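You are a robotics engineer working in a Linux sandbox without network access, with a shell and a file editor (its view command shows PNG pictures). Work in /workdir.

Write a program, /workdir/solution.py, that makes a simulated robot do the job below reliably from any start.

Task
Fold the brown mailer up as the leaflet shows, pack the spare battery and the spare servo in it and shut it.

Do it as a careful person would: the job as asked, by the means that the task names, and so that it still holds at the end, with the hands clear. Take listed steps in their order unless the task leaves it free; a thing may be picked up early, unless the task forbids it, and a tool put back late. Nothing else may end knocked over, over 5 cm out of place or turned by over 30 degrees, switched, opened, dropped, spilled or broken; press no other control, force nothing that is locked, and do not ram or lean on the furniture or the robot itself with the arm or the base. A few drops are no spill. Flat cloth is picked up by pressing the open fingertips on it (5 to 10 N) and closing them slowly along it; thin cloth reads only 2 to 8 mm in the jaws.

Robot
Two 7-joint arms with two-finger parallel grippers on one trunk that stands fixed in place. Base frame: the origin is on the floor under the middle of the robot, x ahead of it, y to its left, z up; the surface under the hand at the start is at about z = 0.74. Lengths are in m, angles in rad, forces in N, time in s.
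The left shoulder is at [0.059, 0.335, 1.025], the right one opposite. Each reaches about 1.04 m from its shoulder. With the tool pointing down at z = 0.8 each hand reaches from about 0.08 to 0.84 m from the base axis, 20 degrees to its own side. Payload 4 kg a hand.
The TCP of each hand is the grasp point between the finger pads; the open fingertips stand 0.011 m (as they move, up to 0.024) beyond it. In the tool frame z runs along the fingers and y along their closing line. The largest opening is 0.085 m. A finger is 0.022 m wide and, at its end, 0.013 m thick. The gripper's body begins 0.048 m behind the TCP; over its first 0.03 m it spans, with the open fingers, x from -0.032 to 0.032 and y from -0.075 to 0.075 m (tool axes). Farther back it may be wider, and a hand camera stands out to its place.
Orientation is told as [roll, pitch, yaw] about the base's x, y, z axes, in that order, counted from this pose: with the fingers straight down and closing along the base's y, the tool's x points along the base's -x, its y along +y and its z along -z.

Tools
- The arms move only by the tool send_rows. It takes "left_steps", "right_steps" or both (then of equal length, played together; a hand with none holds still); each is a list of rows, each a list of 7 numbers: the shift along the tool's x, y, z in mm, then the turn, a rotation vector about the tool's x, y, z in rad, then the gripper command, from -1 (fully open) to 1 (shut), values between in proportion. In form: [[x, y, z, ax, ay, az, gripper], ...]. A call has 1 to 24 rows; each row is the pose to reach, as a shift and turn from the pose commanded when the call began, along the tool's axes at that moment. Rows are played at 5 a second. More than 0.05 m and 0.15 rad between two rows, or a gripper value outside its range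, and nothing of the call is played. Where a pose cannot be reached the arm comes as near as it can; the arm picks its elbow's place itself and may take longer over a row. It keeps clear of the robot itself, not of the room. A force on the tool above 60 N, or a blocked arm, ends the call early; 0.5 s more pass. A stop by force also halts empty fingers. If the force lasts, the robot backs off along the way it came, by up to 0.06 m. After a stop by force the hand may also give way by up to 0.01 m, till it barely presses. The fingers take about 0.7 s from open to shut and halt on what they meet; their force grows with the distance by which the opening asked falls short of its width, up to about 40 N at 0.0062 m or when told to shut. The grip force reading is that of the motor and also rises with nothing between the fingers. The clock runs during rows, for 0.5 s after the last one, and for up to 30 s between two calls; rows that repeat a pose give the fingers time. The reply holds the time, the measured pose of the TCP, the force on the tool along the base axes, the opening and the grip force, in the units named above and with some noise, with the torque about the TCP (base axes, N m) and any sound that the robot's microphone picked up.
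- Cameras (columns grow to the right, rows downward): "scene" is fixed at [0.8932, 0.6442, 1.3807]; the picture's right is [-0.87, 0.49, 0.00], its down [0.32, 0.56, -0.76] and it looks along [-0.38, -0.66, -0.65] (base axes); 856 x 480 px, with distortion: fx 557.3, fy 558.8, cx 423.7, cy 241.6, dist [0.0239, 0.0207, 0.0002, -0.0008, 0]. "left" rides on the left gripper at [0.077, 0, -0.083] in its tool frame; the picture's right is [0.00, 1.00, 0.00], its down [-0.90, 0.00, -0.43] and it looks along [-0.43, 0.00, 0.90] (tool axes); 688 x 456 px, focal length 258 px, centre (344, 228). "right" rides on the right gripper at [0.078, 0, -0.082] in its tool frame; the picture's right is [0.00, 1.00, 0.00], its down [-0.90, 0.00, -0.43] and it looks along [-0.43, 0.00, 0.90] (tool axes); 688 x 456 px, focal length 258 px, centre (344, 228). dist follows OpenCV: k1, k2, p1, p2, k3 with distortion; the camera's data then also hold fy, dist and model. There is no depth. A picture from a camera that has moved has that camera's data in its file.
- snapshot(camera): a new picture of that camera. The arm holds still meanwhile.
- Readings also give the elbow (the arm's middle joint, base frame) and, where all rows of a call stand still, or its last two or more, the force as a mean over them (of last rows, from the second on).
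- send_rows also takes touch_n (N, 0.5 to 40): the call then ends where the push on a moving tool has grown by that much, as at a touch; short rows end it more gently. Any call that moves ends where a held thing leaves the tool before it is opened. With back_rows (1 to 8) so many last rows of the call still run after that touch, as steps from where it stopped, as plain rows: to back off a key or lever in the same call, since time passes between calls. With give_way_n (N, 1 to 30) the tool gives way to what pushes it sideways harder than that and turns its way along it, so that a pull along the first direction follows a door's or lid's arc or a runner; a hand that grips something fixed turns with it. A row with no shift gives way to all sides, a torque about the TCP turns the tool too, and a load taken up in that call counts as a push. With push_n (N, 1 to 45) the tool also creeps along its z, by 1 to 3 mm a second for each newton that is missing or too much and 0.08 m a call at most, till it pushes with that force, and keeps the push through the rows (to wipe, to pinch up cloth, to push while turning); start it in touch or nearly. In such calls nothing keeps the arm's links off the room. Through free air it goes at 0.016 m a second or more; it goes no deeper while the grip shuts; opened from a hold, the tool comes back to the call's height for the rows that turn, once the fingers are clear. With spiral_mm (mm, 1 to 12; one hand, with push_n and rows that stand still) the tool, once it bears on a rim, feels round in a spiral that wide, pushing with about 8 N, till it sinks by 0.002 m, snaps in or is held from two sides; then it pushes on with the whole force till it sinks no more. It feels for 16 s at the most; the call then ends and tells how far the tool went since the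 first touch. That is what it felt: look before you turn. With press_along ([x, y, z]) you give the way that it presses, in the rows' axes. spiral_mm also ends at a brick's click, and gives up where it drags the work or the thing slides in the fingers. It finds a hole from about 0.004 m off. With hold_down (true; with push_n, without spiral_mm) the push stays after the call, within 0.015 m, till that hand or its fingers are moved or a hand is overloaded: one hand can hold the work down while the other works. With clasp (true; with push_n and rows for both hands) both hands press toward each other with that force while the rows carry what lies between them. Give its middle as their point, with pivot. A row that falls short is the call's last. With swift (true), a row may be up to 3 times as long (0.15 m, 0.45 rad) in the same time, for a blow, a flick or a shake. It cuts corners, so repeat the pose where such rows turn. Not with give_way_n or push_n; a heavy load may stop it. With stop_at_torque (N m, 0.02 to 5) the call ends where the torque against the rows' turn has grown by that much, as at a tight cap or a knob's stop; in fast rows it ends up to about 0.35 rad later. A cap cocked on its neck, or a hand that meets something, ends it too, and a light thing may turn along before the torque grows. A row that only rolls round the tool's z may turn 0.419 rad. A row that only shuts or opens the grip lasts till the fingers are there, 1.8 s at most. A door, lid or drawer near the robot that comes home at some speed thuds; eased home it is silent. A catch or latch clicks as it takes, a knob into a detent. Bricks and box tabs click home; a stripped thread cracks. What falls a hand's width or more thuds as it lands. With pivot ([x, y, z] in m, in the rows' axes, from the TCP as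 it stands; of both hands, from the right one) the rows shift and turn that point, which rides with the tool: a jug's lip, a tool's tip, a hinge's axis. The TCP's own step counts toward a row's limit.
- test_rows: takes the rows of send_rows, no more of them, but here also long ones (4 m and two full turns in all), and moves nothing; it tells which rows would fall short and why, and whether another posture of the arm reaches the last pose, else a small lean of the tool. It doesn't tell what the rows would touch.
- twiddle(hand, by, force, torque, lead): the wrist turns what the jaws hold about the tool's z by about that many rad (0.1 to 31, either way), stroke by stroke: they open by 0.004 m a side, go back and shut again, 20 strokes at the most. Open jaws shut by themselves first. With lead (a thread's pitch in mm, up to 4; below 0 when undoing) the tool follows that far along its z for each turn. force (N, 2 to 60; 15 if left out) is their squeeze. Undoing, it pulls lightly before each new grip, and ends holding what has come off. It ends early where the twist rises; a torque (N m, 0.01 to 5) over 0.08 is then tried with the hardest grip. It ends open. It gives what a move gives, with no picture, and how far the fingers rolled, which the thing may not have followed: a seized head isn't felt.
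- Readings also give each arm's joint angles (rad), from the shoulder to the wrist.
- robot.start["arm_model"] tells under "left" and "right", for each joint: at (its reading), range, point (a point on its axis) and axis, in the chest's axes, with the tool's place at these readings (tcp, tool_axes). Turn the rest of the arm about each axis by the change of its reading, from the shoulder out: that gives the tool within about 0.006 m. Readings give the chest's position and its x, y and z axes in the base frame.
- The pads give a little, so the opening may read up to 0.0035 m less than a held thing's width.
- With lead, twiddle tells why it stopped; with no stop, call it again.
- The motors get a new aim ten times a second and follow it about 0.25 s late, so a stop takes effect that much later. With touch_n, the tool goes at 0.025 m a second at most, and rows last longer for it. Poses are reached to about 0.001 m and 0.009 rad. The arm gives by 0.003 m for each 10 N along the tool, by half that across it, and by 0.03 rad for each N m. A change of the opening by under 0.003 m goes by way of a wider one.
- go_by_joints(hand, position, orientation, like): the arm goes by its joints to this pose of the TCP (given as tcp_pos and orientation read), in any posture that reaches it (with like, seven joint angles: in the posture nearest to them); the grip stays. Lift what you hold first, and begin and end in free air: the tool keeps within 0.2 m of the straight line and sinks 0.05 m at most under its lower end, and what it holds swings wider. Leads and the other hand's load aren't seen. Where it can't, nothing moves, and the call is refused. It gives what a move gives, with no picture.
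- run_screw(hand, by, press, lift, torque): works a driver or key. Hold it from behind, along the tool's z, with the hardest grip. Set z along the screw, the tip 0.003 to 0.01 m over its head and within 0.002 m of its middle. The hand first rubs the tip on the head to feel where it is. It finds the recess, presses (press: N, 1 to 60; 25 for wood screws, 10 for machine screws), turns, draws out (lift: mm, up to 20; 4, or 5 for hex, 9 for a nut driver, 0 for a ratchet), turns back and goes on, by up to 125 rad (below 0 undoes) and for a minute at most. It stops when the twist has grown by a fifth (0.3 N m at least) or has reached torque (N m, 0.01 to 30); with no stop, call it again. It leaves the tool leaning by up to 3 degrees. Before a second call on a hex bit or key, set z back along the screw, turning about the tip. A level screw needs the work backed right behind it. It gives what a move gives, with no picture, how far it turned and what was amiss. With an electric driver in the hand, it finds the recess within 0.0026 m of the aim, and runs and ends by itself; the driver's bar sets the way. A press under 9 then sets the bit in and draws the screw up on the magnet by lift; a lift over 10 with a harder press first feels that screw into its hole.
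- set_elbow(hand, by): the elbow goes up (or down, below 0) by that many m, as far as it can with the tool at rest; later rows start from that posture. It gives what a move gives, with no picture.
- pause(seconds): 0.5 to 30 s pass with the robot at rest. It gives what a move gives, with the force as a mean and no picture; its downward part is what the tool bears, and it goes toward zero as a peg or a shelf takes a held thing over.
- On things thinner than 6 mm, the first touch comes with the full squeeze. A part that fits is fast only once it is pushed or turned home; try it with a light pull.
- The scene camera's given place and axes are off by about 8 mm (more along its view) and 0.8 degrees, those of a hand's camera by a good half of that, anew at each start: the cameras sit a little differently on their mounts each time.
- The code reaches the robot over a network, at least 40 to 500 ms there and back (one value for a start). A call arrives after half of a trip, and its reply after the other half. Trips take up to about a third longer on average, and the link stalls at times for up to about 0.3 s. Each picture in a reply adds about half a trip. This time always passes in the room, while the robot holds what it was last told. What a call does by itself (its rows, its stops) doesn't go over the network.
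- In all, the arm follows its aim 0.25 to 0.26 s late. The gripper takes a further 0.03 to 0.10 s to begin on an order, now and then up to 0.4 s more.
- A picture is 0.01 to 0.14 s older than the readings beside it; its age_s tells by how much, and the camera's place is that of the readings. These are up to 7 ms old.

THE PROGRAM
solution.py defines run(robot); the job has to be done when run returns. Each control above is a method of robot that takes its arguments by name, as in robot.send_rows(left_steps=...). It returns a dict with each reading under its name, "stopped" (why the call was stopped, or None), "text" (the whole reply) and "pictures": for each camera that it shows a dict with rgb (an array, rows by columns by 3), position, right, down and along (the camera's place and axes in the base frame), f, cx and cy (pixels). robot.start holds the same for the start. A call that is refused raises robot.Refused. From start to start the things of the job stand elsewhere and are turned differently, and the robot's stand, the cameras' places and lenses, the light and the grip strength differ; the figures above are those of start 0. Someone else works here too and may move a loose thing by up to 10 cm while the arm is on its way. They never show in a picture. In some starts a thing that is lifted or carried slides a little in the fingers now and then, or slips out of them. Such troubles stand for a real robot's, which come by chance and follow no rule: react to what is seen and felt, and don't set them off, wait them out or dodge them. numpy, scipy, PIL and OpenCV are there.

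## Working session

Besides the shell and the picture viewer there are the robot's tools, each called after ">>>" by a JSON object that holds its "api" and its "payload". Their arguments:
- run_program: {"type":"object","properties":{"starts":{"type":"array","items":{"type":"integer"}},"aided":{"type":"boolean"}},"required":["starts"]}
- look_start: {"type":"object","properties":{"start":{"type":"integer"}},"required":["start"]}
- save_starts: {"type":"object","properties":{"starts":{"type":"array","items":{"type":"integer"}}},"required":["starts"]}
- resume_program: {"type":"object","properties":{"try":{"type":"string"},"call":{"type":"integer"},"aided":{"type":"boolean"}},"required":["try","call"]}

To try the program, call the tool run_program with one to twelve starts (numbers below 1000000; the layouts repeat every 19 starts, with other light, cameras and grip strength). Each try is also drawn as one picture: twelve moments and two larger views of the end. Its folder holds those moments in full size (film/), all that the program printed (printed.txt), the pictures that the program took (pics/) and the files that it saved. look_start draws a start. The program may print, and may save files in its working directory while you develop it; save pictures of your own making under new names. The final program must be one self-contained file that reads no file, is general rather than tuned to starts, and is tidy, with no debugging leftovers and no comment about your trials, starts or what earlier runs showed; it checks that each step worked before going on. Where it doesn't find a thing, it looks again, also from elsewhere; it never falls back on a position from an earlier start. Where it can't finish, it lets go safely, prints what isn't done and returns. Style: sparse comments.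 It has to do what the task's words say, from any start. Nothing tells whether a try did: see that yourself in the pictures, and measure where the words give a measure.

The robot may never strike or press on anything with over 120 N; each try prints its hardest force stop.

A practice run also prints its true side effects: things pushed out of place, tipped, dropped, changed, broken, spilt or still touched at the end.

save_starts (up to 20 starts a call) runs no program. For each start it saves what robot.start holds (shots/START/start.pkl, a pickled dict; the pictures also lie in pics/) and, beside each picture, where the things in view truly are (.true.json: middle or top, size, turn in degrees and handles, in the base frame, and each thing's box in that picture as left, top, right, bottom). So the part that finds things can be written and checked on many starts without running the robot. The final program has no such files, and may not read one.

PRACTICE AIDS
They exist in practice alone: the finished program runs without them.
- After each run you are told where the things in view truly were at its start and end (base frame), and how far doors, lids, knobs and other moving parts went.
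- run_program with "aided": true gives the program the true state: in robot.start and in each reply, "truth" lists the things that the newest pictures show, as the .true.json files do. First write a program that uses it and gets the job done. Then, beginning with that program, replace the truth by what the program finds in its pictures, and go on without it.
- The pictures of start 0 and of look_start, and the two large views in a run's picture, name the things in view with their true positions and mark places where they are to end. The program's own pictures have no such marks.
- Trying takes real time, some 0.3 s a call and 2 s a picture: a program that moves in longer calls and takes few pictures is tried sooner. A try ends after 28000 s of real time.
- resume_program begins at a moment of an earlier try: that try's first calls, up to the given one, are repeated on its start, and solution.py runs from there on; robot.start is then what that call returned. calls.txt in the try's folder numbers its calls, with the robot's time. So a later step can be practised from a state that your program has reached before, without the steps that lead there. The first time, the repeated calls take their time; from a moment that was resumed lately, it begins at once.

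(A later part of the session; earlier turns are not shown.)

```bash
cd /workdir && cat src/a_geometry.py src/b_arms.py src/c_blank.py
```

```text
"""Folds the brown mailer, packs the battery and the servo in it and shuts it.

Lengths are in mm and angles in degrees. The mailer's frame has its origin under the middle
of its floor, x to the right and y toward the lid. A side is +1 for right and -1 for left,
for the hands as for the flaps. A pose is (TCP position, tool axes, finger gap).
"""
import collections
import itertools
import re

import cv2
import numpy as np
from numpy.lib.stride_tricks import sliding_window_view
from scipy.spatial.transform import Rotation

X, Y, Z = np.eye(3)
RIGHT, LEFT = SIDES = 1, -1
NAME = {RIGHT: 'right', LEFT: 'left'}
DOWN = np.diag([-1., 1., -1.])
TIP = np.array([(i * x, j * y, z) for x, y, z in ((11, 6.5, 0), (7.5, 13, -6)) for i in SIDES for j in SIDES])


class Failed(Exception):
    pass


def check(condition, trouble):
    if not condition:
        raise Failed(trouble)


def V(*a):
    return np.array(a, float)


def cosd(a):
    return np.cos(np.radians(a))


def sind(a):
    return np.sin(np.radians(a))


def wrap(a):
    return (a + 180) % 360 - 180


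def norm(v):
    return float(np.linalg.norm(v))


def lengths(vectors):
    return np.linalg.norm(vectors, axis=-1)


def unit(v):
    return np.asarray(v, float) / norm(v)


def bearing(v):
    return np.degrees(np.arctan2(v[1], v[0]))


def rotvec(v):
    return cv2.Rodrigues(np.asarray(v, float))[0]


def rot(axis, a):
    return rotvec(unit(axis) * np.radians(a))


def turn_of(R):
    return Rotation.from_matrix(R).as_rotvec()


def sweep(a, b, step):
    return list(np.linspace(a, b, int(np.ceil(abs(b - a) / step)) + 1))


def keyed(keys, step):
    """Keyframes filled in so that their first three numbers change by small steps."""
    keys = np.array(keys, float)
    out = [keys[0]]
    for a, b in zip(keys, keys[1:]):
        n = int(max(1, np.ceil(np.abs(b - a)[:3].sum() / step)))
        out += [a + (b - a) * k / n for k in range(1, n + 1)]
    return out


class Frame:
    """A place on the table and a turn about the upright."""

    def __init__(self, x, y, yaw, z):
        self.origin, self.yaw, self.R = V(x, y, z), yaw, rot(Z, yaw)

    def to_base(self, p):
        return self.origin + np.asarray(p, float) @ self.R.T

    def from_base(self, p):
        return (p - self.origin) @ self.R

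    def pose(self, pose):
        return self.to_base(pose[0]), self.R @ pose[1], pose[2]

    def moved(self, dx, dy, dyaw=0, dz=0):
        return Frame(self.origin[0] + dx, self.origin[1] + dy, self.yaw + dyaw, self.origin[2] + dz)

    def apart(self, other):
        """How far a point 120 mm from the middle may be from its place in the other frame."""
        return norm(self.origin - other.origin) + 2.1 * abs(wrap(self.yaw - other.yaw))


def hand(heading, lean_x=0, lean_y=0, side=RIGHT):
    """Tool axes with the camera's side at this heading and the wrist leaning toward +x, +y; mirrored for LEFT."""
    if side == LEFT:
        heading, lean_x = 180 - heading, -lean_x
    return rotvec(np.radians([-lean_y, lean_x, 0])) @ rot(Z, heading - 180) @ DOWN


def heading_and_lean(R):
    axis = np.cross(Z, -R[:, 2])
    lean = axis * np.arctan2(norm(axis), -R[2, 2]) / max(norm(axis), 1e-9)
    return bearing(rotvec(-lean) @ R[:, 0]), lean


def tip_length(gap):
    return float(np.interp(gap, [0, 10, 20, 40, 60, 85], [24, 24.3, 24.1, 22.5, 19, 11]))


def put(tip, R, gap=0, at=(0, 0)):
    """The pose that brings the point `at` of the fingertips' plane to `tip`."""
    return np.array(tip, float) - R @ V(at[0], at[1], tip_length(gap)), R, gap


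def shifted(pose, *by):
    return pose[0] + V(*by), pose[1], pose[2]


def withdrawn(pose, by):
    return shifted(pose, *-by * pose[1][:, 2])


def opened(pose, gap):
    return pose[0], pose[1], gap


def hand_boxes(gap):
    """The hand's bulk: the corners of boxes in tool axes."""
    t, g = tip_length(gap), gap / 2
    finger = [(11, g, g + 6.5, t - 37.5, t), (7.5, g + 6.5, g + 13, t - 39, t - 6),
              (13.5, g + 1, g + 31, t - 58, t - 39), (19.5, max(2, g - 12), g + 16, -60, t - 45),
              (19.5, 42, 75, -98, -36)]
    boxes = [((-x, s * y0, z0), (x, s * y1, z1)) for s in SIDES for x, y0, y1, z0, z1 in finger]
    boxes += [((-32, -42, -100), (32, 42, -48)), ((-44, -44, -330), (44, 44, -100)),
              ((36, -15, -128), (101, 15, -82)), ((36, -46, -195), (88, 46, -150))]
    return np.array([list(itertools.product(*zip(*box))) for box in boxes], float)


def hand_points(pose):
    p, R, gap = pose
    boxes, shares = hand_boxes(gap), np.array(list(itertools.product(np.linspace(0, 1, 4), repeat=3)))
    return (boxes[:, :1] + shares * (boxes[:, -1:] - boxes[:, :1])).reshape(-1, 3) @ R.T + p


def clearance(pose, points):
    """How far the points keep from the hand; below 0 if some are inside it."""
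    boxes, local = hand_boxes(pose[2]), ((points - pose[0]) @ pose[1])[:, None]
    return np.maximum(boxes.min(1) - local, local - boxes.max(1)).max(2).min(initial=100)


class Arms:
    """Moves the hands through poses given in the base frame."""
    WRIST = 311
    EASY_POSTURE = [-.2, .4, -.5, 1.4, .2, 1.4, -.3]
    SCATTER = np.diag([.8, .8, .8, .0025, .0025, .0025]) ** 2

    def __init__(self, robot):
        self.robot, self.reply, self.heard = robot, robot.start, ''
        chest, models = V(*robot.start['chest position']), robot.start['arm_model']
        self.shoulder = {s: (chest + models[NAME[s]]['point'][1]) * 1000 for s in SIDES}
        self.aim = {s: self.pose(s) for s in SIDES}
        self.aim_error = {s: (self.aim[s][0], self.SCATTER) for s in SIDES}

    def call(self, tool, **arguments):
        reply = getattr(self.robot, tool)(**arguments)
        self.heard += ''.join(re.findall(r'^heard.*', reply['text'], re.M))
        if tool != 'snapshot':
            self.reply = reply
        return reply

    def read(self, s, what):
        return np.array(self.reply[NAME[s] + '_' + what], float)

    def force(self, s):
        return self.read(s, 'ft_force')

    def gap(self, s):
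        return float(self.read(s, 'finger_gap')) * 1000

    def pose(self, s):
        R = Rotation.from_euler('xyz', self.read(s, 'orientation')).as_matrix() @ DOWN
        return self.read(s, 'tcp_pos') * 1000, R, min(85, self.gap(s))

    def tip(self, s):
        p, R, gap = self.pose(s)
        return p + R[:, 2] * tip_length(gap)

    def scatter(self, s):
        return self.SCATTER * max(1, norm(self.force(s)) - 1) ** 2

    def sync(self, s):
        self.aim[s] = opened(self.pose(s), self.aim[s][2])
        self.aim_error[s] = self.aim[s][0], self.scatter(s)

    def refine(self, s):
        """Averages a reading in free air into the aim, as each pose is reached with an error of its own."""
        (p, R, gap), (true_p, true_R, _), (last, error) = self.aim[s], self.pose(s), self.aim_error[s]
        if norm(true_p - p) > 7:
            self.sync(s)
        elif norm(p - last) > 25:
            lever = np.eye(6)
            lever[:3, 3:] = np.cross(np.eye(3), p - last).T
            error = lever @ error @ lever.T
            gain = error @ np.linalg.inv(error + self.scatter(s))
            step = gain @ np.r_[true_p - p, turn_of(true_R @ R.T)]
            self.aim[s], self.aim_error[s] = (p + step[:3], rotvec(step[3:]) @ R, gap), (p, error - gain @ error)

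    def wait(self, seconds):
        self.call('pause', seconds=seconds)

    def to_wrist(self, s, p, R):
        return p - self.WRIST * R[:, 2] - self.shoulder[s]

    def stretch(self, s, p, R=DOWN):
        return lengths(self.to_wrist(s, p, R))

    def twist(self, s, pose):
        """The hand's heading, counted from the way that its arm points: about the angle of its last joint."""
        return wrap(s * (heading_and_lean(pose[1])[0] - bearing(self.to_wrist(s, *pose[:2]))) - 20) + 20

    def rest(self, s):
        return V(430, -s * 270, 1050), hand(0), 85

    def flipped(self, s):
        return abs(self.read(s, 'joint angles')[[0, 2, 4]]).max() > 2.1

    def unwind(self, s):
        """Rises and goes to the rest pose by the joints, in a posture that is far from their ends."""
        p, R, _ = self.rest(s)
        self.play({s: [shifted(self.aim[s], 0, 0, max(0, p[2] - 30 - self.aim[s][0][2]))]}, 40)
        orientation = Rotation.from_matrix(R @ DOWN).as_euler('xyz').tolist()
        self.call('go_by_joints', hand=NAME[s], position=(p / 1000).tolist(), orientation=orientation,
                  like=self.EASY_POSTURE)
        self.sync(s)

    def raise_elbow(self, s):
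        """Brings back an elbow that has drifted far to either side."""
        axis = unit(self.to_wrist(s, *self.aim[s][:2]))
        up, arm = unit(Z - axis * axis[2]), self.read(s, 'elbow') * 1000 - self.shoulder[s]
        high, out = arm @ up, arm @ np.cross(axis, up) * s
        swivel = bearing((high, out))
        if not -25 < swivel < 50:
            by = (np.hypot(out, high) * cosd(np.clip(swivel, 0, 25)) - high) * up[2]
            self.call('set_elbow', hand=NAME[s], by=float(by) / 1000)

    def fill(self, paths, step):
        """Rows for the hands in step with each other; a shorter path waits at its end."""
        rows, last = {s: [] for s in paths}, {s: self.aim[s] for s in paths}
        for i in range(max(map(len, paths.values()))):
            goal = {s: path[min(i, len(path) - 1)] for s, path in paths.items()}
            turn = {s: turn_of(last[s][1].T @ goal[s][1]) for s in paths}
            n = int(max(max(norm(goal[s][0] - last[s][0]) / step, norm(turn[s]) / .14) for s in paths)) + 1
            for s, k in itertools.product(paths, np.arange(1, n + 1) / n):
                (p0, R0, g0), (p1, _, g1) = last[s], goal[s]
                rows[s].append((p0 + (p1 - p0) * k, R0 @ rotvec(turn[s] * k), g0 + (g1 - g0) * k))
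            last = goal
        return rows

    def row(self, s, pose):
        (p0, R0, _), (p, R, gap) = self.aim[s], pose
        return V(*R0.T @ (p - p0), *turn_of(R0.T @ R), np.clip(1 - gap / 42.5, -1, 1)).tolist()

    def play(self, paths, step=25, **options):
        """Runs the hands through their poses; returns why it ended early, if it did."""
        rows = self.fill(paths, step)
        while any(rows.values()):
            batch = {s: path[:24] for s, path in rows.items()}
            steps = {NAME[s] + '_steps': [self.row(s, pose) for pose in path] for s, path in batch.items()}
            self.call('send_rows', **steps, **options)
            text, stopped = self.reply['text'], self.reply['stopped']
            self.aim.update({s: path[-1] for s, path in batch.items()})
            stopped = stopped or next((why for why in ('out of reach', 'as much as was asked') if why in text), None)
            if stopped or 'push_n' in options:
                for s in rows:
                    self.sync(s)
            if stopped and ('held thing left' not in stopped or options):
                return stopped
            if stopped:
                done = max(1, int(re.search(r'row (\d+)', stopped).group(1)) - 1)
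                rest = {s: path[done:] or path[-1:] for s, path in rows.items()}
                rows = self.fill(rest, 48)
            else:
                rows = {s: path[24:] for s, path in rows.items()}
        return None

    def glide(self, s, goal, top):
        """Up to `top`, across while turning the way that the last joint allows, and down to the goal."""
        (p0, R0, g0), (p1, R1, g1) = self.aim[s], goal
        (a0, lean0), (a1, lean1) = heading_and_lean(R0), heading_and_lean(R1)
        twist, q = self.twist(s, self.aim[s]), np.degrees(self.read(s, 'joint angles'))
        if abs(q[4]) < 90:
            twist += 360 * round((q[6] + q[4] * cosd(q[5]) - twist) / 360)
        turn = wrap(a1 - a0) + 360 * round((s * (self.twist(s, goal) - twist) - wrap(a1 - a0)) / 360)
        lowest, highest = max(top, min(p0[2], p1[2])), max(top, p0[2], p1[2])
        n = int(max(norm((p1 - p0)[:2]) / 42, (abs(np.radians(turn)) + norm(lean1 - lean0)) / .135)) + 1
        across = []
        for k in np.linspace(0, 1, n + 1):
            p = V(*(p0 + (p1 - p0) * k)[:2], highest)
            R = rotvec(lean0 + (lean1 - lean0) * k) @ hand(a0 + turn * k)
            while self.stretch(s, p, R) > 700 and p[2] > lowest + 5:
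                p[2] -= 5
            across.append((p, R, g0 + (g1 - g0) * k))
        return ([(V(*p0[:2], z), R0, g0) for z in sweep(p0[2], across[0][0][2], 42)[1:]] + across[1:]
                + [(V(*p1[:2], z), R1, g1) for z in sweep(across[-1][0][2], p1[2], 35)[1:]])

    def room(self, plan):
        """How near the hands come to each other, up to a safe distance, if these paths are played in turn."""
        poses, least = dict(self.aim), 40
        for paths in plan:
            for k in range(max(map(len, paths.values()))):
                poses.update({s: path[min(k, len(path) - 1)] for s, path in paths.items()})
                least = min(least, clearance(poses[RIGHT], hand_points(poses[LEFT])))
        return least

    def reach(self, goals, top=0, again=True):
        """Moves through free air: both hands at once, or one after the other if that keeps them farther apart."""
        paths = {s: self.glide(s, goal, top) for s, goal in goals.items()}
        plans = [[paths]] + [[{s: paths[s]}, {-s: paths[-s]}] for s in paths if -s in paths]
        for paths in max(plans, key=self.room):
            stopped = self.play(paths, 48)
            if stopped == 'out of reach' and again:
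                for s in [s for s in paths if f'{NAME[s]} hand out of reach' in self.reply['text']]:
                    self.unwind(s)
                return self.reach(goals, top, False)
            check(not stopped, f'a hand did not get to its place ({stopped})')
        for s in goals:
            self.refine(s)
            self.raise_elbow(s)

    def bear(self, s, force, shift=None):
        """Pushes straight down and keeps that push while the other hand works."""
        path = [self.aim[s]] * 8 if shift is None else [shifted(self.aim[s], *shift * k) for k in (.5, 1, 1, 1)]
        self.play({s: path}, push_n=force, hold_down=True, press_along=(-Z @ self.aim[s][1]).tolist())

    def lift(self, *sides, by=60, gap=None):
        """Takes the load off, opens if asked to, and rises."""
        paths = {}
        for s in sides:
            load = self.force(s) * (norm(self.force(s)) > 3)
            free = shifted(self.aim[s], *load * V(.8, .8, .4))
            paths[s] = [shifted(self.aim[s], *load * V(.4, .4, .2)), free, free]
            if gap is not None:
                free = opened(free, gap)
                paths[s] += [free, free]
            paths[s] += [shifted(free, 0, 0, z) for z in (4, 12, by)]
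        self.play(paths)
        for s in sides:
            self.refine(s)


def arc(x, y, radius, a, b):
    return [(x + radius * cosd(k), y + radius * sind(k)) for k in np.linspace(a, b, 5)]


def turned(rotations, vectors):
    return np.einsum('nij,nj->ni', rotations, vectors)


def cut_panels():
    """name: (parent, point on the crease, its direction, outline) in the flat blank."""
    def both(half):
        return half + [(-x, y) for x, y in half[::-1]]

    panels = {'floor': (None, (0, 0), (1, 0), both([(78.3, -46.5), (78.3, 46.5)])),
              'front': ('floor', (0, -46.5), (-1, 0), both(arc(0, -98.5, 10, 90, 0) + [(75, -98.5), (75, -46.5)])),
              'back': ('floor', (0, 46.5), (1, 0), both([(75, 46.5), (75, 99.6)])),
              'lid': ('back', (0, 99.6), (1, 0), both([(67.3, 99.6), (67.3, 189.1)])),
              'tuck': ('lid', (0, 189.1), (1, 0), both([(62, 189.1)] + arc(40, 213.5, 22, 0, 90)))}
    ear = [(75, 49), (113, 49), (117, 53), (117, 81.5), (92, 96.5), (75, 97.5)]
    paired = {'front ear': ('front', 75, [(x, -y) for x, y in ear[::-1]]),
              'back ear': ('back', 75, ear),
              'outer': ('floor', 78.3, [(78.3, -48), (131.3, -48), (131.3, 48), (78.3, 48)]),
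              'top': ('outer', 131.3, [(131.3, -44), (138.2, -44), (138.2, 44), (131.3, 44)]),
              'inner': ('top', 138.2, [(138.2, -44), (189, -41), (189, -9), (191.5, -8), (191.5, 8), (189, 9),
                                       (189, 41), (138.2, 44)]),
              'wing': ('lid', 67.3, [(67.3, 102), (76, 104), (85, 109), (94, 117), (102, 127), (111.3, 143),
                                     (111.3, 167), (67.3, 182)])}
    for s, (name, (parent, x, outline)) in itertools.product(SIDES, paired.items()):
        panels[name, s] = ((parent, s) if parent in paired else parent, (s * x, 0), (0, -s),
                           [(s * a, b) for a, b in outline[::s]])
    return panels


class Blank:
    """The card as panels 3 mm thick, hinged at half their thickness."""
    PANELS = cut_panels()
    NAMES = list(PANELS)

    def __init__(self):
        self.label = np.full((1000, 1000), -1, 'i2')
        self.moves = np.eye(len(self.NAMES), dtype=bool)
        self.parent, rim = [], []
        for k, (parent, _, _, outline) in enumerate(self.PANELS.values()):
            self.parent.append(self.NAMES.index(parent) if parent else 0)
            self.moves[k] |= self.moves[self.parent[k]]
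            corners = np.array(outline)
            cv2.fillPoly(self.label, [np.round(corners * 2 + 500).astype('i4')], k)
            for a, b in zip(corners, np.roll(corners, -1, 0)):
                n = int(norm(b - a) / 5 + .3)
                rim += [(*(a + (b - a) * (i + .5) / n), 1.5, *unit(b - a), 0, k) for i in range(n)]
        rim = np.array(rim)
        self.points, self.along, self.owner = rim[:, :3], rim[:, 3:6], rim[:, 6].astype(int)
        self.outward = np.cross(self.along, Z)
        self.pivots = np.array([(*p[1], 1.5) for p in self.PANELS.values()])
        self.axes = np.array([(*p[2], 0.) for p in self.PANELS.values()])

    def fold(self, angles):
        """Each panel's rotation and shift from its place in the flat blank."""
        R, t = [np.eye(3)], [np.zeros(3)]
        for k, name in enumerate(self.NAMES[1:], 1):
            up = self.parent[k]
            R.append(R[up] @ rotvec(self.axes[k] * np.radians(angles.get(name, 0))))
            t.append(R[up] @ self.pivots[k] + t[up] - R[k] @ self.pivots[k])
        return np.array(R), np.array(t)

    def beyond(self, creases):
        """Which panels turn with any of these creases."""
        return self.moves[:, [self.NAMES.index(name) for name in creases]].any(1)

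    def first_hit(self, R, t, eye, points):
        """Where the rays from the eye through the points meet card, as a share of the way to the points."""
        e = np.einsum('kj,kji->ki', eye - t, R)[:, None]
        d = (points - eye) @ R
        share = (1.5 - e[..., 2]) / np.where(abs(d[..., 2]) < 1e-6, 1e-6, d[..., 2])
        spots = e[..., :2] + share[..., None] * d[..., :2]
        u, v = np.clip(spots * 2 + 500.5, 0, 999).astype(int).transpose(2, 0, 1)
        hit = (self.label[v, u] == np.arange(len(R))[:, None]) & (share > 0)
        return np.where(hit, share, np.inf).min(0)

    def edges(self, angles, eye, panels=None):
        """Panel edges in sight of the eye: points, outward directions, panels and whether no card is behind."""
        R, t = self.fold(angles)
        pick = slice(None) if panels is None else panels[self.owner]
        owner = self.owner[pick]
        middle, along, outward = (turned(R[owner], v[pick]) for v in (self.points, self.along, self.outward))
        middle, normal = middle + t[owner], R[owner][:, :, 2]
        ray = middle - eye
        distance = lengths(ray)
        across = np.cross(ray, along)
        length = lengths(across)
        across *= (np.sign((across * outward).sum(1)) / (length + 1e-9))[:, None]
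        near, outer = -np.sign((ray * normal).sum(1)), np.sign((across * normal).sum(1))
        points = middle + normal * (.75 * (near + outer))[:, None]
        seen = (self.first_hit(R, t, eye, points) > 1 - 4 / distance) & (length > .3 * distance)
        beside = [points + across * (1.5 + distance * k)[:, None] for k in (.008, .02)]
        beyond = np.min([self.first_hit(R, t, eye, spots) for spots in beside], 0)
        seen &= beyond > 1 + 4 / distance
        return points[seen], across[seen], owner[seen], np.isinf(beyond[seen])

    def levers(self, angles, points, owner, creases):
        """How the points move for a degree at each of these creases."""
        R, t = self.fold(angles)
        return [np.radians(np.cross(R[k] @ self.axes[k], points - R[k] @ self.pivots[k] - t[k]))
                * self.moves[owner, k][:, None] for k in creases]

    def filling(self, angles, step=4):
        """Points all over the card."""
        R, t = self.fold(angles)
        v, u = np.array(np.nonzero(self.label[::2 * step, ::2 * step] >= 0)) * 2 * step
        owner, points = self.label[v, u], np.c_[u / 2 - 250, v / 2 - 250, np.full(len(u), 1.5)]
        return turned(R[owner], points) + t[owner]


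BLANK = Blank()
```

```bash
cd /workdir && cat src/d_sight.py src/e_table.py
```

```text
CELL = 4

# A face of an item: its coloured boxes and label as (x0, y0, x1, y1) about the grip, its middle and how telling it is.
Face = collections.namedtuple('Face', 'boxes label offset trust')
Item = collections.namedtuple('Item', 'channel width faces')
ITEMS = {'battery': Item(1, 30, [Face([(-15, -26, 15, 26)], (-7, -21, 7, 21), 0, 1),
                                 Face([(-8, -26, 8, 26)], (0, 0, 0, 0), 0, .57)]),
         'servo': Item(2, 33, [Face([(-16.5, -9.5, 16.5, 21.5), (-22.5, 14.5, 22.5, 18), (-8, 21, 8, 26)],
                                    (-14, -10, 14, 11), 8, 1),
                               Face([(-8.5, -17, 8.5, 17)], (0, 0, 0, 0), 0, .57)])}


def sample(image, uv):
    uv = np.asarray(uv, 'f4')
    return cv2.remap(image, uv[..., 0], uv[..., 1], cv2.INTER_LINEAR, borderMode=cv2.BORDER_REPLICATE)


def blur(image, sigma):
    return cv2.GaussianBlur(image, (0, 0), sigma)


def warmth(rgb):
    return np.log((rgb[..., 0] + 5) / (rgb[..., 2] + 5))


class View:
    """A hand camera's picture. `mount` is that camera's shared correction: shift and turn in its own axes."""

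    def __init__(self, picture, side, mount, gains, hands):
        self.rgb, self.side, self.mount = picture['rgb'], side, mount
        self.balance(gains)
        self.f, self.centre = picture['f'], V(picture['cx'], picture['cy']) - .5
        axes = np.array([picture[k] for k in ('right', 'down', 'along')]).T
        self.given = V(*picture['position']) * 1000, rotvec(turn_of(axes))
        self.update()
        covered = np.zeros(self.rgb.shape[:2], 'u1')
        for p, R, gap in hands:
            for box in hand_boxes(gap) @ R.T + p:
                uv, depth = self.project(np.linspace(box[::2], box[1::2], 9).reshape(-1, 3))
                if (depth > 12).sum() > 2:
                    cv2.fillConvexPoly(covered, cv2.convexHull(np.round(uv[depth > 12]).astype('i4')), 1)
        covered[[0, -1]], covered[:, [0, -1]] = 1, 1
        self.room = cv2.distanceTransform(1 - covered, cv2.DIST_L2, 3)

    def balance(self, gains):
        self.rgb = np.minimum(self.rgb * gains, 255).astype('f4')

    def update(self):
        p, R = self.given
        self.eye, self.axes = p + R @ self.mount[:3], R @ rotvec(np.radians(self.mount[3:]))

    def project(self, points):
        q = (points - self.eye) @ self.axes
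        return self.centre + self.f * q[..., :2] / np.maximum(q[..., 2:], 1), q[..., 2]

    def from_above(self, grid):
        """The picture's colours at these points of the room, and where it shows them."""
        uv, depth = self.project(grid)
        return sample(self.rgb, uv), (sample(self.room, uv) > 4) & (depth > 20)

    def edges(self, frame, angles, panels=None):
        points, across, owner, free = BLANK.edges(angles, frame.from_base(self.eye), panels)
        if not len(points):
            return points, across, owner, free, np.zeros((0, 2)), np.zeros((0, 2))
        uv, depth = self.project(frame.to_base(points))
        normal = self.project(frame.to_base(points + across))[0] - uv
        normal /= lengths(normal)[:, None] + 1e-9
        shown = (sample(self.room, uv[None])[0] > 5) & (depth > 25)
        return tuple(v[shown] for v in (points, across, owner, free, uv, normal))

    def profiles(self, uv, normal, span):
        """The colours across each edge point, and how much the card's colour fades at each pixel on the way."""
        line = uv[:, None] + normal[:, None] * np.arange(-span - 3, span + 4)[:, None]
        tangent = (normal[:, ::-1] * (1, -1))[:, None]
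        rgb = np.mean([sample(self.rgb, line + tangent * k) for k in (-2, -1, 0, 1, 2)], 0)
        warm, n = warmth(rgb), 2 * span + 1
        step = sum(warm[:, k:k + n] - warm[:, 6 - k:6 - k + n] for k in range(3)) / 3
        return rgb, step * (sample(self.room, line)[:, 3:-3] > 2)

    def support(self, frame, angles, panels):
        """By how much the edges of these panels that the picture bears out outnumber the others."""
        _, _, _, free, uv, normal = self.edges(frame, angles, panels)
        if not len(uv):
            return 0
        rgb, step = self.profiles(uv, normal, 2)
        light = np.log(rgb.sum(2) + 15)
        line = np.minimum(abs(light[:, 4:-2] - light[:, 2:-4]).max(1) / .2, 1)
        outline = np.clip((step * (.6, .9, 1, .9, .6)).max(1) / np.maximum(step.max(1), .4), 0, 1)
        card = warmth(rgb[:, :3]).mean(1) > .3
        return (card * np.where(free, np.maximum(outline, .5 * line), .8 * line) - .45).sum()

    def find_outline(self, uv, normal, span):
        """How many pixels along its normal each point lies from a step out of card colour, and if there is one."""
        (rgb, step), rows = self.profiles(uv, normal, span), np.arange(len(uv))
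        best = (np.minimum(step, .5 + step / 5) * (1 - .4 * np.linspace(-1, 1, 2 * span + 1) ** 2)).argmax(1)
        near = rgb[rows[:, None], best[:, None] + np.arange(7)]
        card = near[..., 0] - near[..., 2] * (near[:, 5:, 0].sum(1) / (near[:, 5:, 2].sum(1) + 1))[:, None]
        fall = np.maximum(-np.diff(card), 0) ** 2 + 1e-6
        return best - span + fall @ (np.arange(6) - 2.5) / fall.sum(1), step[rows, best] > .25


def fit(views, frame, angles, spread, panels=None, spans=(14, 8, 5, 3, 3), calibrate=False):
    """Lays the model's outline on the pictures. `spread` tells how far each crease may be from its given angle.

    Returns the frame, the angles and the share of the outline that was found where the model has it.
    """
    creases = [BLANK.NAMES.index(name) for name in spread]
    mounts = {v.side: v.mount for v in views} if calibrate else {}
    prior = 1 / V(30, 30, 10, *spread.values(), *[5, 5, 5, .6, .6, .6] * len(mounts)) ** 2
    n, angles, share = 3 + len(creases), dict(angles), 0
    change = np.r_[np.zeros(n), np.ravel(list(mounts.values()))]
    for span in spans:
        rows, misses, total = [], [], 0
        for view in views:
            points, across, owner, free, uv, normal = view.edges(frame, angles, panels)
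            if not free.any():
                continue
            points, across, owner, uv, normal = (v[free] for v in (points, across, owner, uv, normal))
            miss, found = view.find_outline(uv, normal, span)
            world, out = frame.to_base(points), across @ frame.R.T
            J = np.zeros((len(points), len(prior)))
            J[:, :2] = out[:, :2]
            levers = [np.radians(np.cross(Z, points))] + BLANK.levers(angles, points, owner, creases)
            J[:, 2:n] = np.transpose([(lever * across).sum(1) for lever in levers])
            if calibrate:
                k = n + 6 * list(mounts).index(view.side)
                J[:, k:k + 6] = -np.c_[out @ view.axes, np.radians(np.cross(world - view.eye, out)) @ view.axes]
            rows.append((J * lengths(view.project(world + out)[0] - uv)[:, None])[found])
            misses.append(miss[found])
            total += len(points)
        if not total:
            break
        J, miss, step = np.vstack(rows), np.concatenate(misses), np.zeros(len(prior))
        for scale in span * V(1, .7, .5, .35, .25, .25):
            weight = .1 / (1 + ((miss - J @ step) / scale) ** 2) ** 2
            step = np.linalg.solve(J.T * weight @ J + np.diag(prior), J.T @ (weight * miss) - prior * change)
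        change += step
        frame = frame.moved(*step[:3])
        angles.update({name: angles.get(name, 0) + d for name, d in zip(spread, step[3:])})
        for mount, d in zip(mounts.values(), step[n:].reshape(-1, 6)):
            mount += d
        for view in views:
            view.update()
        share = (abs(miss - J @ step) < 1.5).sum() / max(total, 60)
    return frame, angles, share


def level_grid(xs, ys, z):
    return np.stack(np.meshgrid(xs, ys, [z], indexing='ij'), -1)[:, :, 0]


def table_grid(z):
    return level_grid(np.arange(60., 1000, CELL), np.arange(-560., 700, CELL), z)


def flat_outline():
    points, across, _, free = BLANK.edges({}, V(0, 50, 500))
    return points[free], across[free]


def white_balance(views, frame):
    """The colour gains that turn the table round the flat blank grey."""
    points, across = flat_outline()
    seen = [view.from_above(frame.to_base(points + 15 * across)[None]) for view in views]
    colour = np.median(np.vstack([rgb[shown] for rgb, shown in seen]), 0) + 1
    return colour.max() / colour


def find_blank(views, z):
    """Searches the whole table for the flat blank's outline."""
    grid, half = table_grid(z), 64
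    slope, count = np.zeros((2, *grid.shape[:2]), 'f4'), 0
    for view in views:
        rgb, shown = view.from_above(grid)
        step = np.array(np.gradient(blur(warmth(rgb), 1.5)))
        slope += step / np.maximum(np.hypot(*step), .12) * cv2.erode(shown.astype('u1'), np.ones((5, 5)))
        count = count + shown
    slope /= np.maximum(count, 1)
    (points, across), found = flat_outline(), []
    for yaw in range(-180, 180, 4):
        R = rot(Z, yaw)
        i, j = np.round(points @ R.T / CELL + half).astype(int).T[:2]
        kernel = np.zeros((2, 2 * half + 1, 2 * half + 1), 'f4')
        kernel[:, i, j] = -(across @ R.T).T[:2]
        score = sum(cv2.filter2D(s, -1, k, borderType=cv2.BORDER_CONSTANT) for s, k in zip(slope, kernel))
        at = np.unravel_index(score.argmax(), score.shape)
        found.append((score[at] / len(points), *grid[at][:2], yaw))
    score, x, y, yaw = max(found)
    return Frame(x, y, yaw, z), score


def search(views, frame, angles, panels, reach):
    """Searches round the mailer's last place for the outline of these panels."""
    steps = np.arange(-reach, reach + 1, 6)
    shifts = level_grid(steps, steps, 0).reshape(-1, 3)
    slopes = []
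    for view in views:
        slope = np.dstack(np.gradient(blur(warmth(view.rgb), 3))[::-1])
        slopes.append(slope * ((view.room > 5) / np.maximum(lengths(slope), .04))[..., None])
    found = []
    for turn in sweep(-.4 * reach, .4 * reach, 4):
        trial, score = frame.moved(0, 0, turn), np.zeros(len(shifts))
        for view, slope in zip(views, slopes):
            points, across, _, free = BLANK.edges(angles, trial.from_base(view.eye), panels)
            points, across = trial.to_base(points[free][::2]), across[free][::2] @ trial.R.T
            if len(points):
                normal = view.project(points + across)[0] - view.project(points)[0]
                normal /= lengths(normal)[:, None] + 1e-9
                score -= (sample(slope, view.project(points + shifts[:, None])[0]) * normal).sum((1, 2))
        found.append((score.max(), *shifts[score.argmax(), :2], turn))
    return frame.moved(*max(found)[1:])


def find_angles(views, frame, angles, ranges):
    """The angles in these ranges that the pictures bear out best. A side wall is tried along with its inner wall."""
    names = list(ranges)
    while names:
        n = 2 if names[0][0] == 'outer' else 1
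        group, names = names[:n], names[n:]
        panels = BLANK.beyond(group) & ~BLANK.beyond(names)
        trials = [{**angles, **dict(zip(group, values))}
                  for values in itertools.product(*[sweep(*ranges[name], 1 + n) for name in group])]
        angles = max(trials, key=lambda trial: sum(view.support(frame, trial, panels) for view in views))
    return angles


def hue(rgb, channel):
    """From 0 to 1: how far this colour channel stands out above the other two."""
    tone = np.log(rgb + 10)
    return np.clip((tone[..., channel] - np.delete(tone, channel, -1).max(-1) - .1) / .2, 0, 1)


def find_item(views, item, frame, last):
    """Searches the whole table for a patch of the item's colour and size, best near the mailer or its last place."""
    grid = table_grid(frame.origin[2] + 12)
    total, count = 0, 0
    for view in views:
        rgb, shown = view.from_above(grid)
        total, count = total + hue(rgb, ITEMS[item].channel) * shown, count + shown
    radius = np.hypot(*np.mgrid[-48:49:CELL, -48:49:CELL])
    middle, ring = radius < 22, (radius > 38) & (radius < 49)
    colour = (total / np.maximum(count, 1)).astype('f4')
    score = cv2.filter2D(colour, -1, middle / middle.sum() - 4 * ring / ring.sum())
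    score -= np.minimum(lengths(grid - frame.origin) - 400, lengths(grid - last) - 120).clip(0) / 300
    at = np.unravel_index(score.argmax(), score.shape)
    return grid[at] if score[at] > .15 else None


def square(half):
    return np.stack(np.meshgrid(*[np.arange(-half, half + 1.)] * 2), -1)


def find_grip(view, item, near):
    """How well the item is seen, the frame in which fingers closing along x take it, and its middle's y in that."""
    kind, half, play, yaws = ITEMS[item], 70, 6, range(0, 360, 3)
    rgb, shown = view.from_above(near + np.insert(square(half), 2, 3, -1))
    colour, radius = (hue(rgb, kind.channel) * shown).astype('f4'), lengths(square(42))
    disc = cv2.filter2D(colour, -1, (1 - (radius / 31) ** 6).clip(-.5) * (radius < 42), borderType=cv2.BORDER_CONSTANT)
    middle = square(half)[np.unravel_index(disc.argmax(), disc.shape)]
    patches = np.array([sample(colour, half + middle + square(40) @ rot(Z, yaw)[:2, :2].T) for yaw in yaws])
    found = []
    for boxes, label, offset, trust in kind.faces:
        local = square(40 + play) + (0, offset)
        depth = [np.minimum(local - b[:2], b[2:] - local).min(2) for b in (label, *boxes)]
        inside = np.clip(np.max(depth[1:], 0) + .5, 0, 1)
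        weight = inside * (depth[0] < 0) - .35 * (1 - inside) * (np.max(depth[1:], 0) > -7)
        score = np.tensordot(patches, sliding_window_view(weight, patches.shape[1:]), ((1, 2), (2, 3)))
        k, j, i = np.unravel_index(score.argmax(), score.shape)
        place = near + V(*middle, 0) + rot(Z, yaws[k]) @ V(play - i, play - j - offset, 0)
        found.append((trust * score.max() / weight[weight > 0].sum(), *place[:2], yaws[k], offset))
    score, x, y, yaw, offset = max(found)
    return score, Frame(x, y, yaw, near[2] - 12), offset


def find_packed(view, item, frame):
    """The points of the box's floor that the item covers. Glare may turn it white."""
    grid, channel = level_grid(np.arange(-66., 67, 2), np.arange(-42., 43, 2), 14), ITEMS[item].channel
    rgb, shown = view.from_above(frame.to_base(grid))
    card = np.median(rgb, (0, 1))
    white = (warmth(rgb) < .6 * warmth(card)) & (rgb[..., 2] > 2 * card[2]) & (hue(rgb, 3 - channel) == 0)
    covered = (shown & (white | (hue(rgb, channel) > .2))).astype('u1')
    count, patch = cv2.connectedComponents(cv2.morphologyEx(covered, cv2.MORPH_OPEN, np.ones((3, 3))))
    return max((grid[patch == k] for k in range(1, count)), key=len, default=[])
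class Table:
    """A map of the table top: how far each place is from its edge and from what stands on it."""
    TINTS = np.array([[1 / 3, 1 / 3, 1 / 3], [2.5, 0, -2.5], [-1.25, 2.5, -1.25]]).T

    def __init__(self, views, frame, items):
        self.grid = table_grid(frame.origin[2])
        covered = self.mask([frame.to_base(BLANK.filling({}))]) | self.grown(self.mask([[p] for p in items]), 44)
        covered = self.grown(covered, 12)
        known = self.grown(covered, 16) & ~covered
        maps = [(view.side, *view.from_above(self.grid)) for view in views]
        patches = []
        for side in SIDES:
            tones = [(np.log(blur(rgb, .9) + 10) @ self.TINTS, shown) for s, rgb, shown in maps if s == side]
            usual = np.median(np.vstack([tone[known & shown] for tone, shown in tones]), 0)
            for tone, shown in tones:
                steep = np.sqrt((np.array(np.gradient(tone, axis=(0, 1))) ** 2).sum((0, 3)))
                even = shown & (steep < .07) & (abs(tone - usual) < (1.5, .55, .3)).all(2)
                patches.append(cv2.connectedComponents(self.grown(even, -8).astype('u1'))[1])
        free = known.copy()
        for _, patch in itertools.product(range(2), patches):
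            met = np.bincount(patch[free], minlength=patch.max() + 1) > 25
            free |= met[patch] & (patch > 0)
        free &= ~known | np.any(patches, 0)
        top = np.zeros(free.shape, 'u1')
        broad = self.grown(self.grown(free, -12), 26)
        cv2.fillConvexPoly(top, cv2.convexHull(cv2.findNonZero(broad.astype('u1'))), 1)
        free = self.grown(self.grown(free | covered, 34), -20)
        self.inside = self.distance(top > 0) - self.distance(top == 0)
        things = ~free & (self.inside >= 12)
        bulky, things = self.grown(self.grown(things, -16), 16).astype('u1'), things.astype('u1')
        for outline in cv2.findContours(bulky, cv2.RETR_EXTERNAL, cv2.CHAIN_APPROX_SIMPLE)[0]:
            cv2.fillConvexPoly(things, cv2.convexHull(outline), 1)
        self.clear = self.distance((things == 0) | covered)

    def cells(self, points):
        cells = np.round((np.asarray(points)[..., :2] - self.grid[0, 0, :2]) / CELL).astype(int)
        return tuple(np.moveaxis(np.clip(cells, 0, np.array(self.grid.shape[:2]) - 1), -1, 0))

    def at(self, field, points):
        return field[self.cells(points)]

    def mask(self, clouds):
        mask = np.zeros(self.grid.shape[:2], bool)
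        for points in clouds:
            mask[self.cells(points)] = True
        return mask

    def distance(self, mask):
        return cv2.distanceTransform(mask.astype('u1'), cv2.DIST_L2, 5) * CELL

    def grown(self, mask, by):
        return self.distance(~mask) <= by if by > 0 else self.distance(mask) > -by

    def lack(self, field, origins, points, margin):
        """By how much the worst of the points, set off from each origin, misses the margin."""
        return np.maximum(margin - self.at(field, origins[..., None, :] + points), 0).max(-1)

    def crowding(self, pose):
        """How much of the hand is over or close to something that stands on the table, or may stand beside it."""
        points = hand_points(pose)
        low = points[points[:, 2] < self.grid[0, 0, 2] + 290]
        return ((15 - self.at(self.clear, low)).clip(0) + 2 * (self.at(self.inside, low) < -30)).sum() / 100

    def work_places(self, arms):
        """Where the mailer is to lie for its front and back, for its sides and for its lid."""
        z, R = self.grid[0, 0, 2], rot(Z, -90)
        origins = np.array([(x, y, z) for x in range(315, 600, 5) for y in range(-180, 220, 10)])

        def both(*points):
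            return np.array([(s * x, y, 0) for x, y in points for s in SIDES]) @ R.T

        def with_tuck_hand(s):
            return (self.lack(self.inside, origins, V(s * 28, -98.5, 0)[None] @ R.T, 10)
                    + self.lack(self.inside, origins, V(-s * 160, 0, 0)[None] @ R.T, 30)
                    + np.maximum(arms.stretch(s, origins + R @ V(0, 265, 24)) - 690, 0))

        rim = BLANK.points[::3]
        first = (np.where(origins[:, 1] < 0, with_tuck_hand(RIGHT), with_tuck_hand(LEFT))
                 + self.lack(self.inside, origins, both((78, -46)), 10)
                 + self.lack(self.clear, origins, np.vstack([rim @ R.T, both((15, 264))]), 8)
                 + lengths((origins - V(335, 20, z)) * (.03, .06, 0)))
        off_middle = .06 * lengths(origins - V(465, 20, z))
        second = (self.lack(self.inside, origins, both((200, -26)), 8) + off_middle
                  + self.lack(self.clear, origins, np.vstack([rim[rim[:, 1] < 100] @ R.T, both((230, 0))]), 12))
        third = (self.lack(self.inside, origins, both((80, -50)), 20) + off_middle
                 + self.lack(self.clear, origins, both((110, 100)), 12))
        return [Frame(*origins[cost.argmin(), :2], -90, z) for cost in (first, second, third)]

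    def route(self, start, goal, points):
        """Frames from start to goal that turn the blank where there is most room."""
        pivot, turn = V(0, 60, 0), wrap(goal.yaw - start.yaw)
        a, b = start.to_base(pivot), goal.to_base(pivot)
        vias = (a + b) / 2 + np.array([(x, y, 0) for x in range(-150, 151, 15) for y in range(-150, 151, 15)])

        def along(via, k):
            share = np.interp(k, [0, .2, .8, 1], [0, 0, 1, 1]) if abs(turn) > 20 else k
            middle = via + (a - via) * max(0, 1 - k / .3) + (b - via) * max(0, k / .3 - 7 / 3)
            return middle, start.yaw + turn * share

        cost = .1 * np.hypot(lengths(vias - a), lengths(vias - b))
        for k in np.linspace(0, 1, 21):
            middle, yaw = along(vias, k)
            outline = (points - pivot) @ rot(Z, yaw).T
            cost += (self.lack(self.clear, middle, outline, 10) + np.maximum(100 - self.at(self.inside, middle), 0)
                     + np.maximum(170 - middle[:, 0] - outline[:, 0].min(), 0) / 2)
        frames = [start]
        for k in np.linspace(0, 1, 400):
            middle, yaw = along(vias[cost.argmin()], k)
            frame = Frame(*(middle - rot(Z, yaw) @ pivot)[:2], yaw, a[2])
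            if frame.apart(frames[-1]) > 6:
                frames.append(frame)
        return frames + [goal]

    def parking(self, taken, item, others, arms):
        """A hand, and a place where it can put the item clear of the area taken."""
        places = self.grid + V(0, 0, 12)
        margins = [3 * (self.inside - 42), 1.5 * (self.clear - 65), 1.5 * (self.distance(~taken) - 55),
                   places[..., 0] - 230, *[lengths(places - p) - 90 for p in others]]
        costs = []
        for s in SIDES:
            stretch = arms.stretch(s, places)
            misses = np.minimum(margins + [670 - stretch, stretch - 290, 90 - s * places[..., 1]], 0)
            costs.append((misses ** 2).sum(0) / 15 + .08 * lengths(places - item) + .2 * (120 - self.clear).clip(0)
                         + 1e4 * (s * item[1] > 90))
        k, *cell = np.unravel_index(np.argmin(costs), np.shape(costs))
        return SIDES[k], places[tuple(cell)]
```

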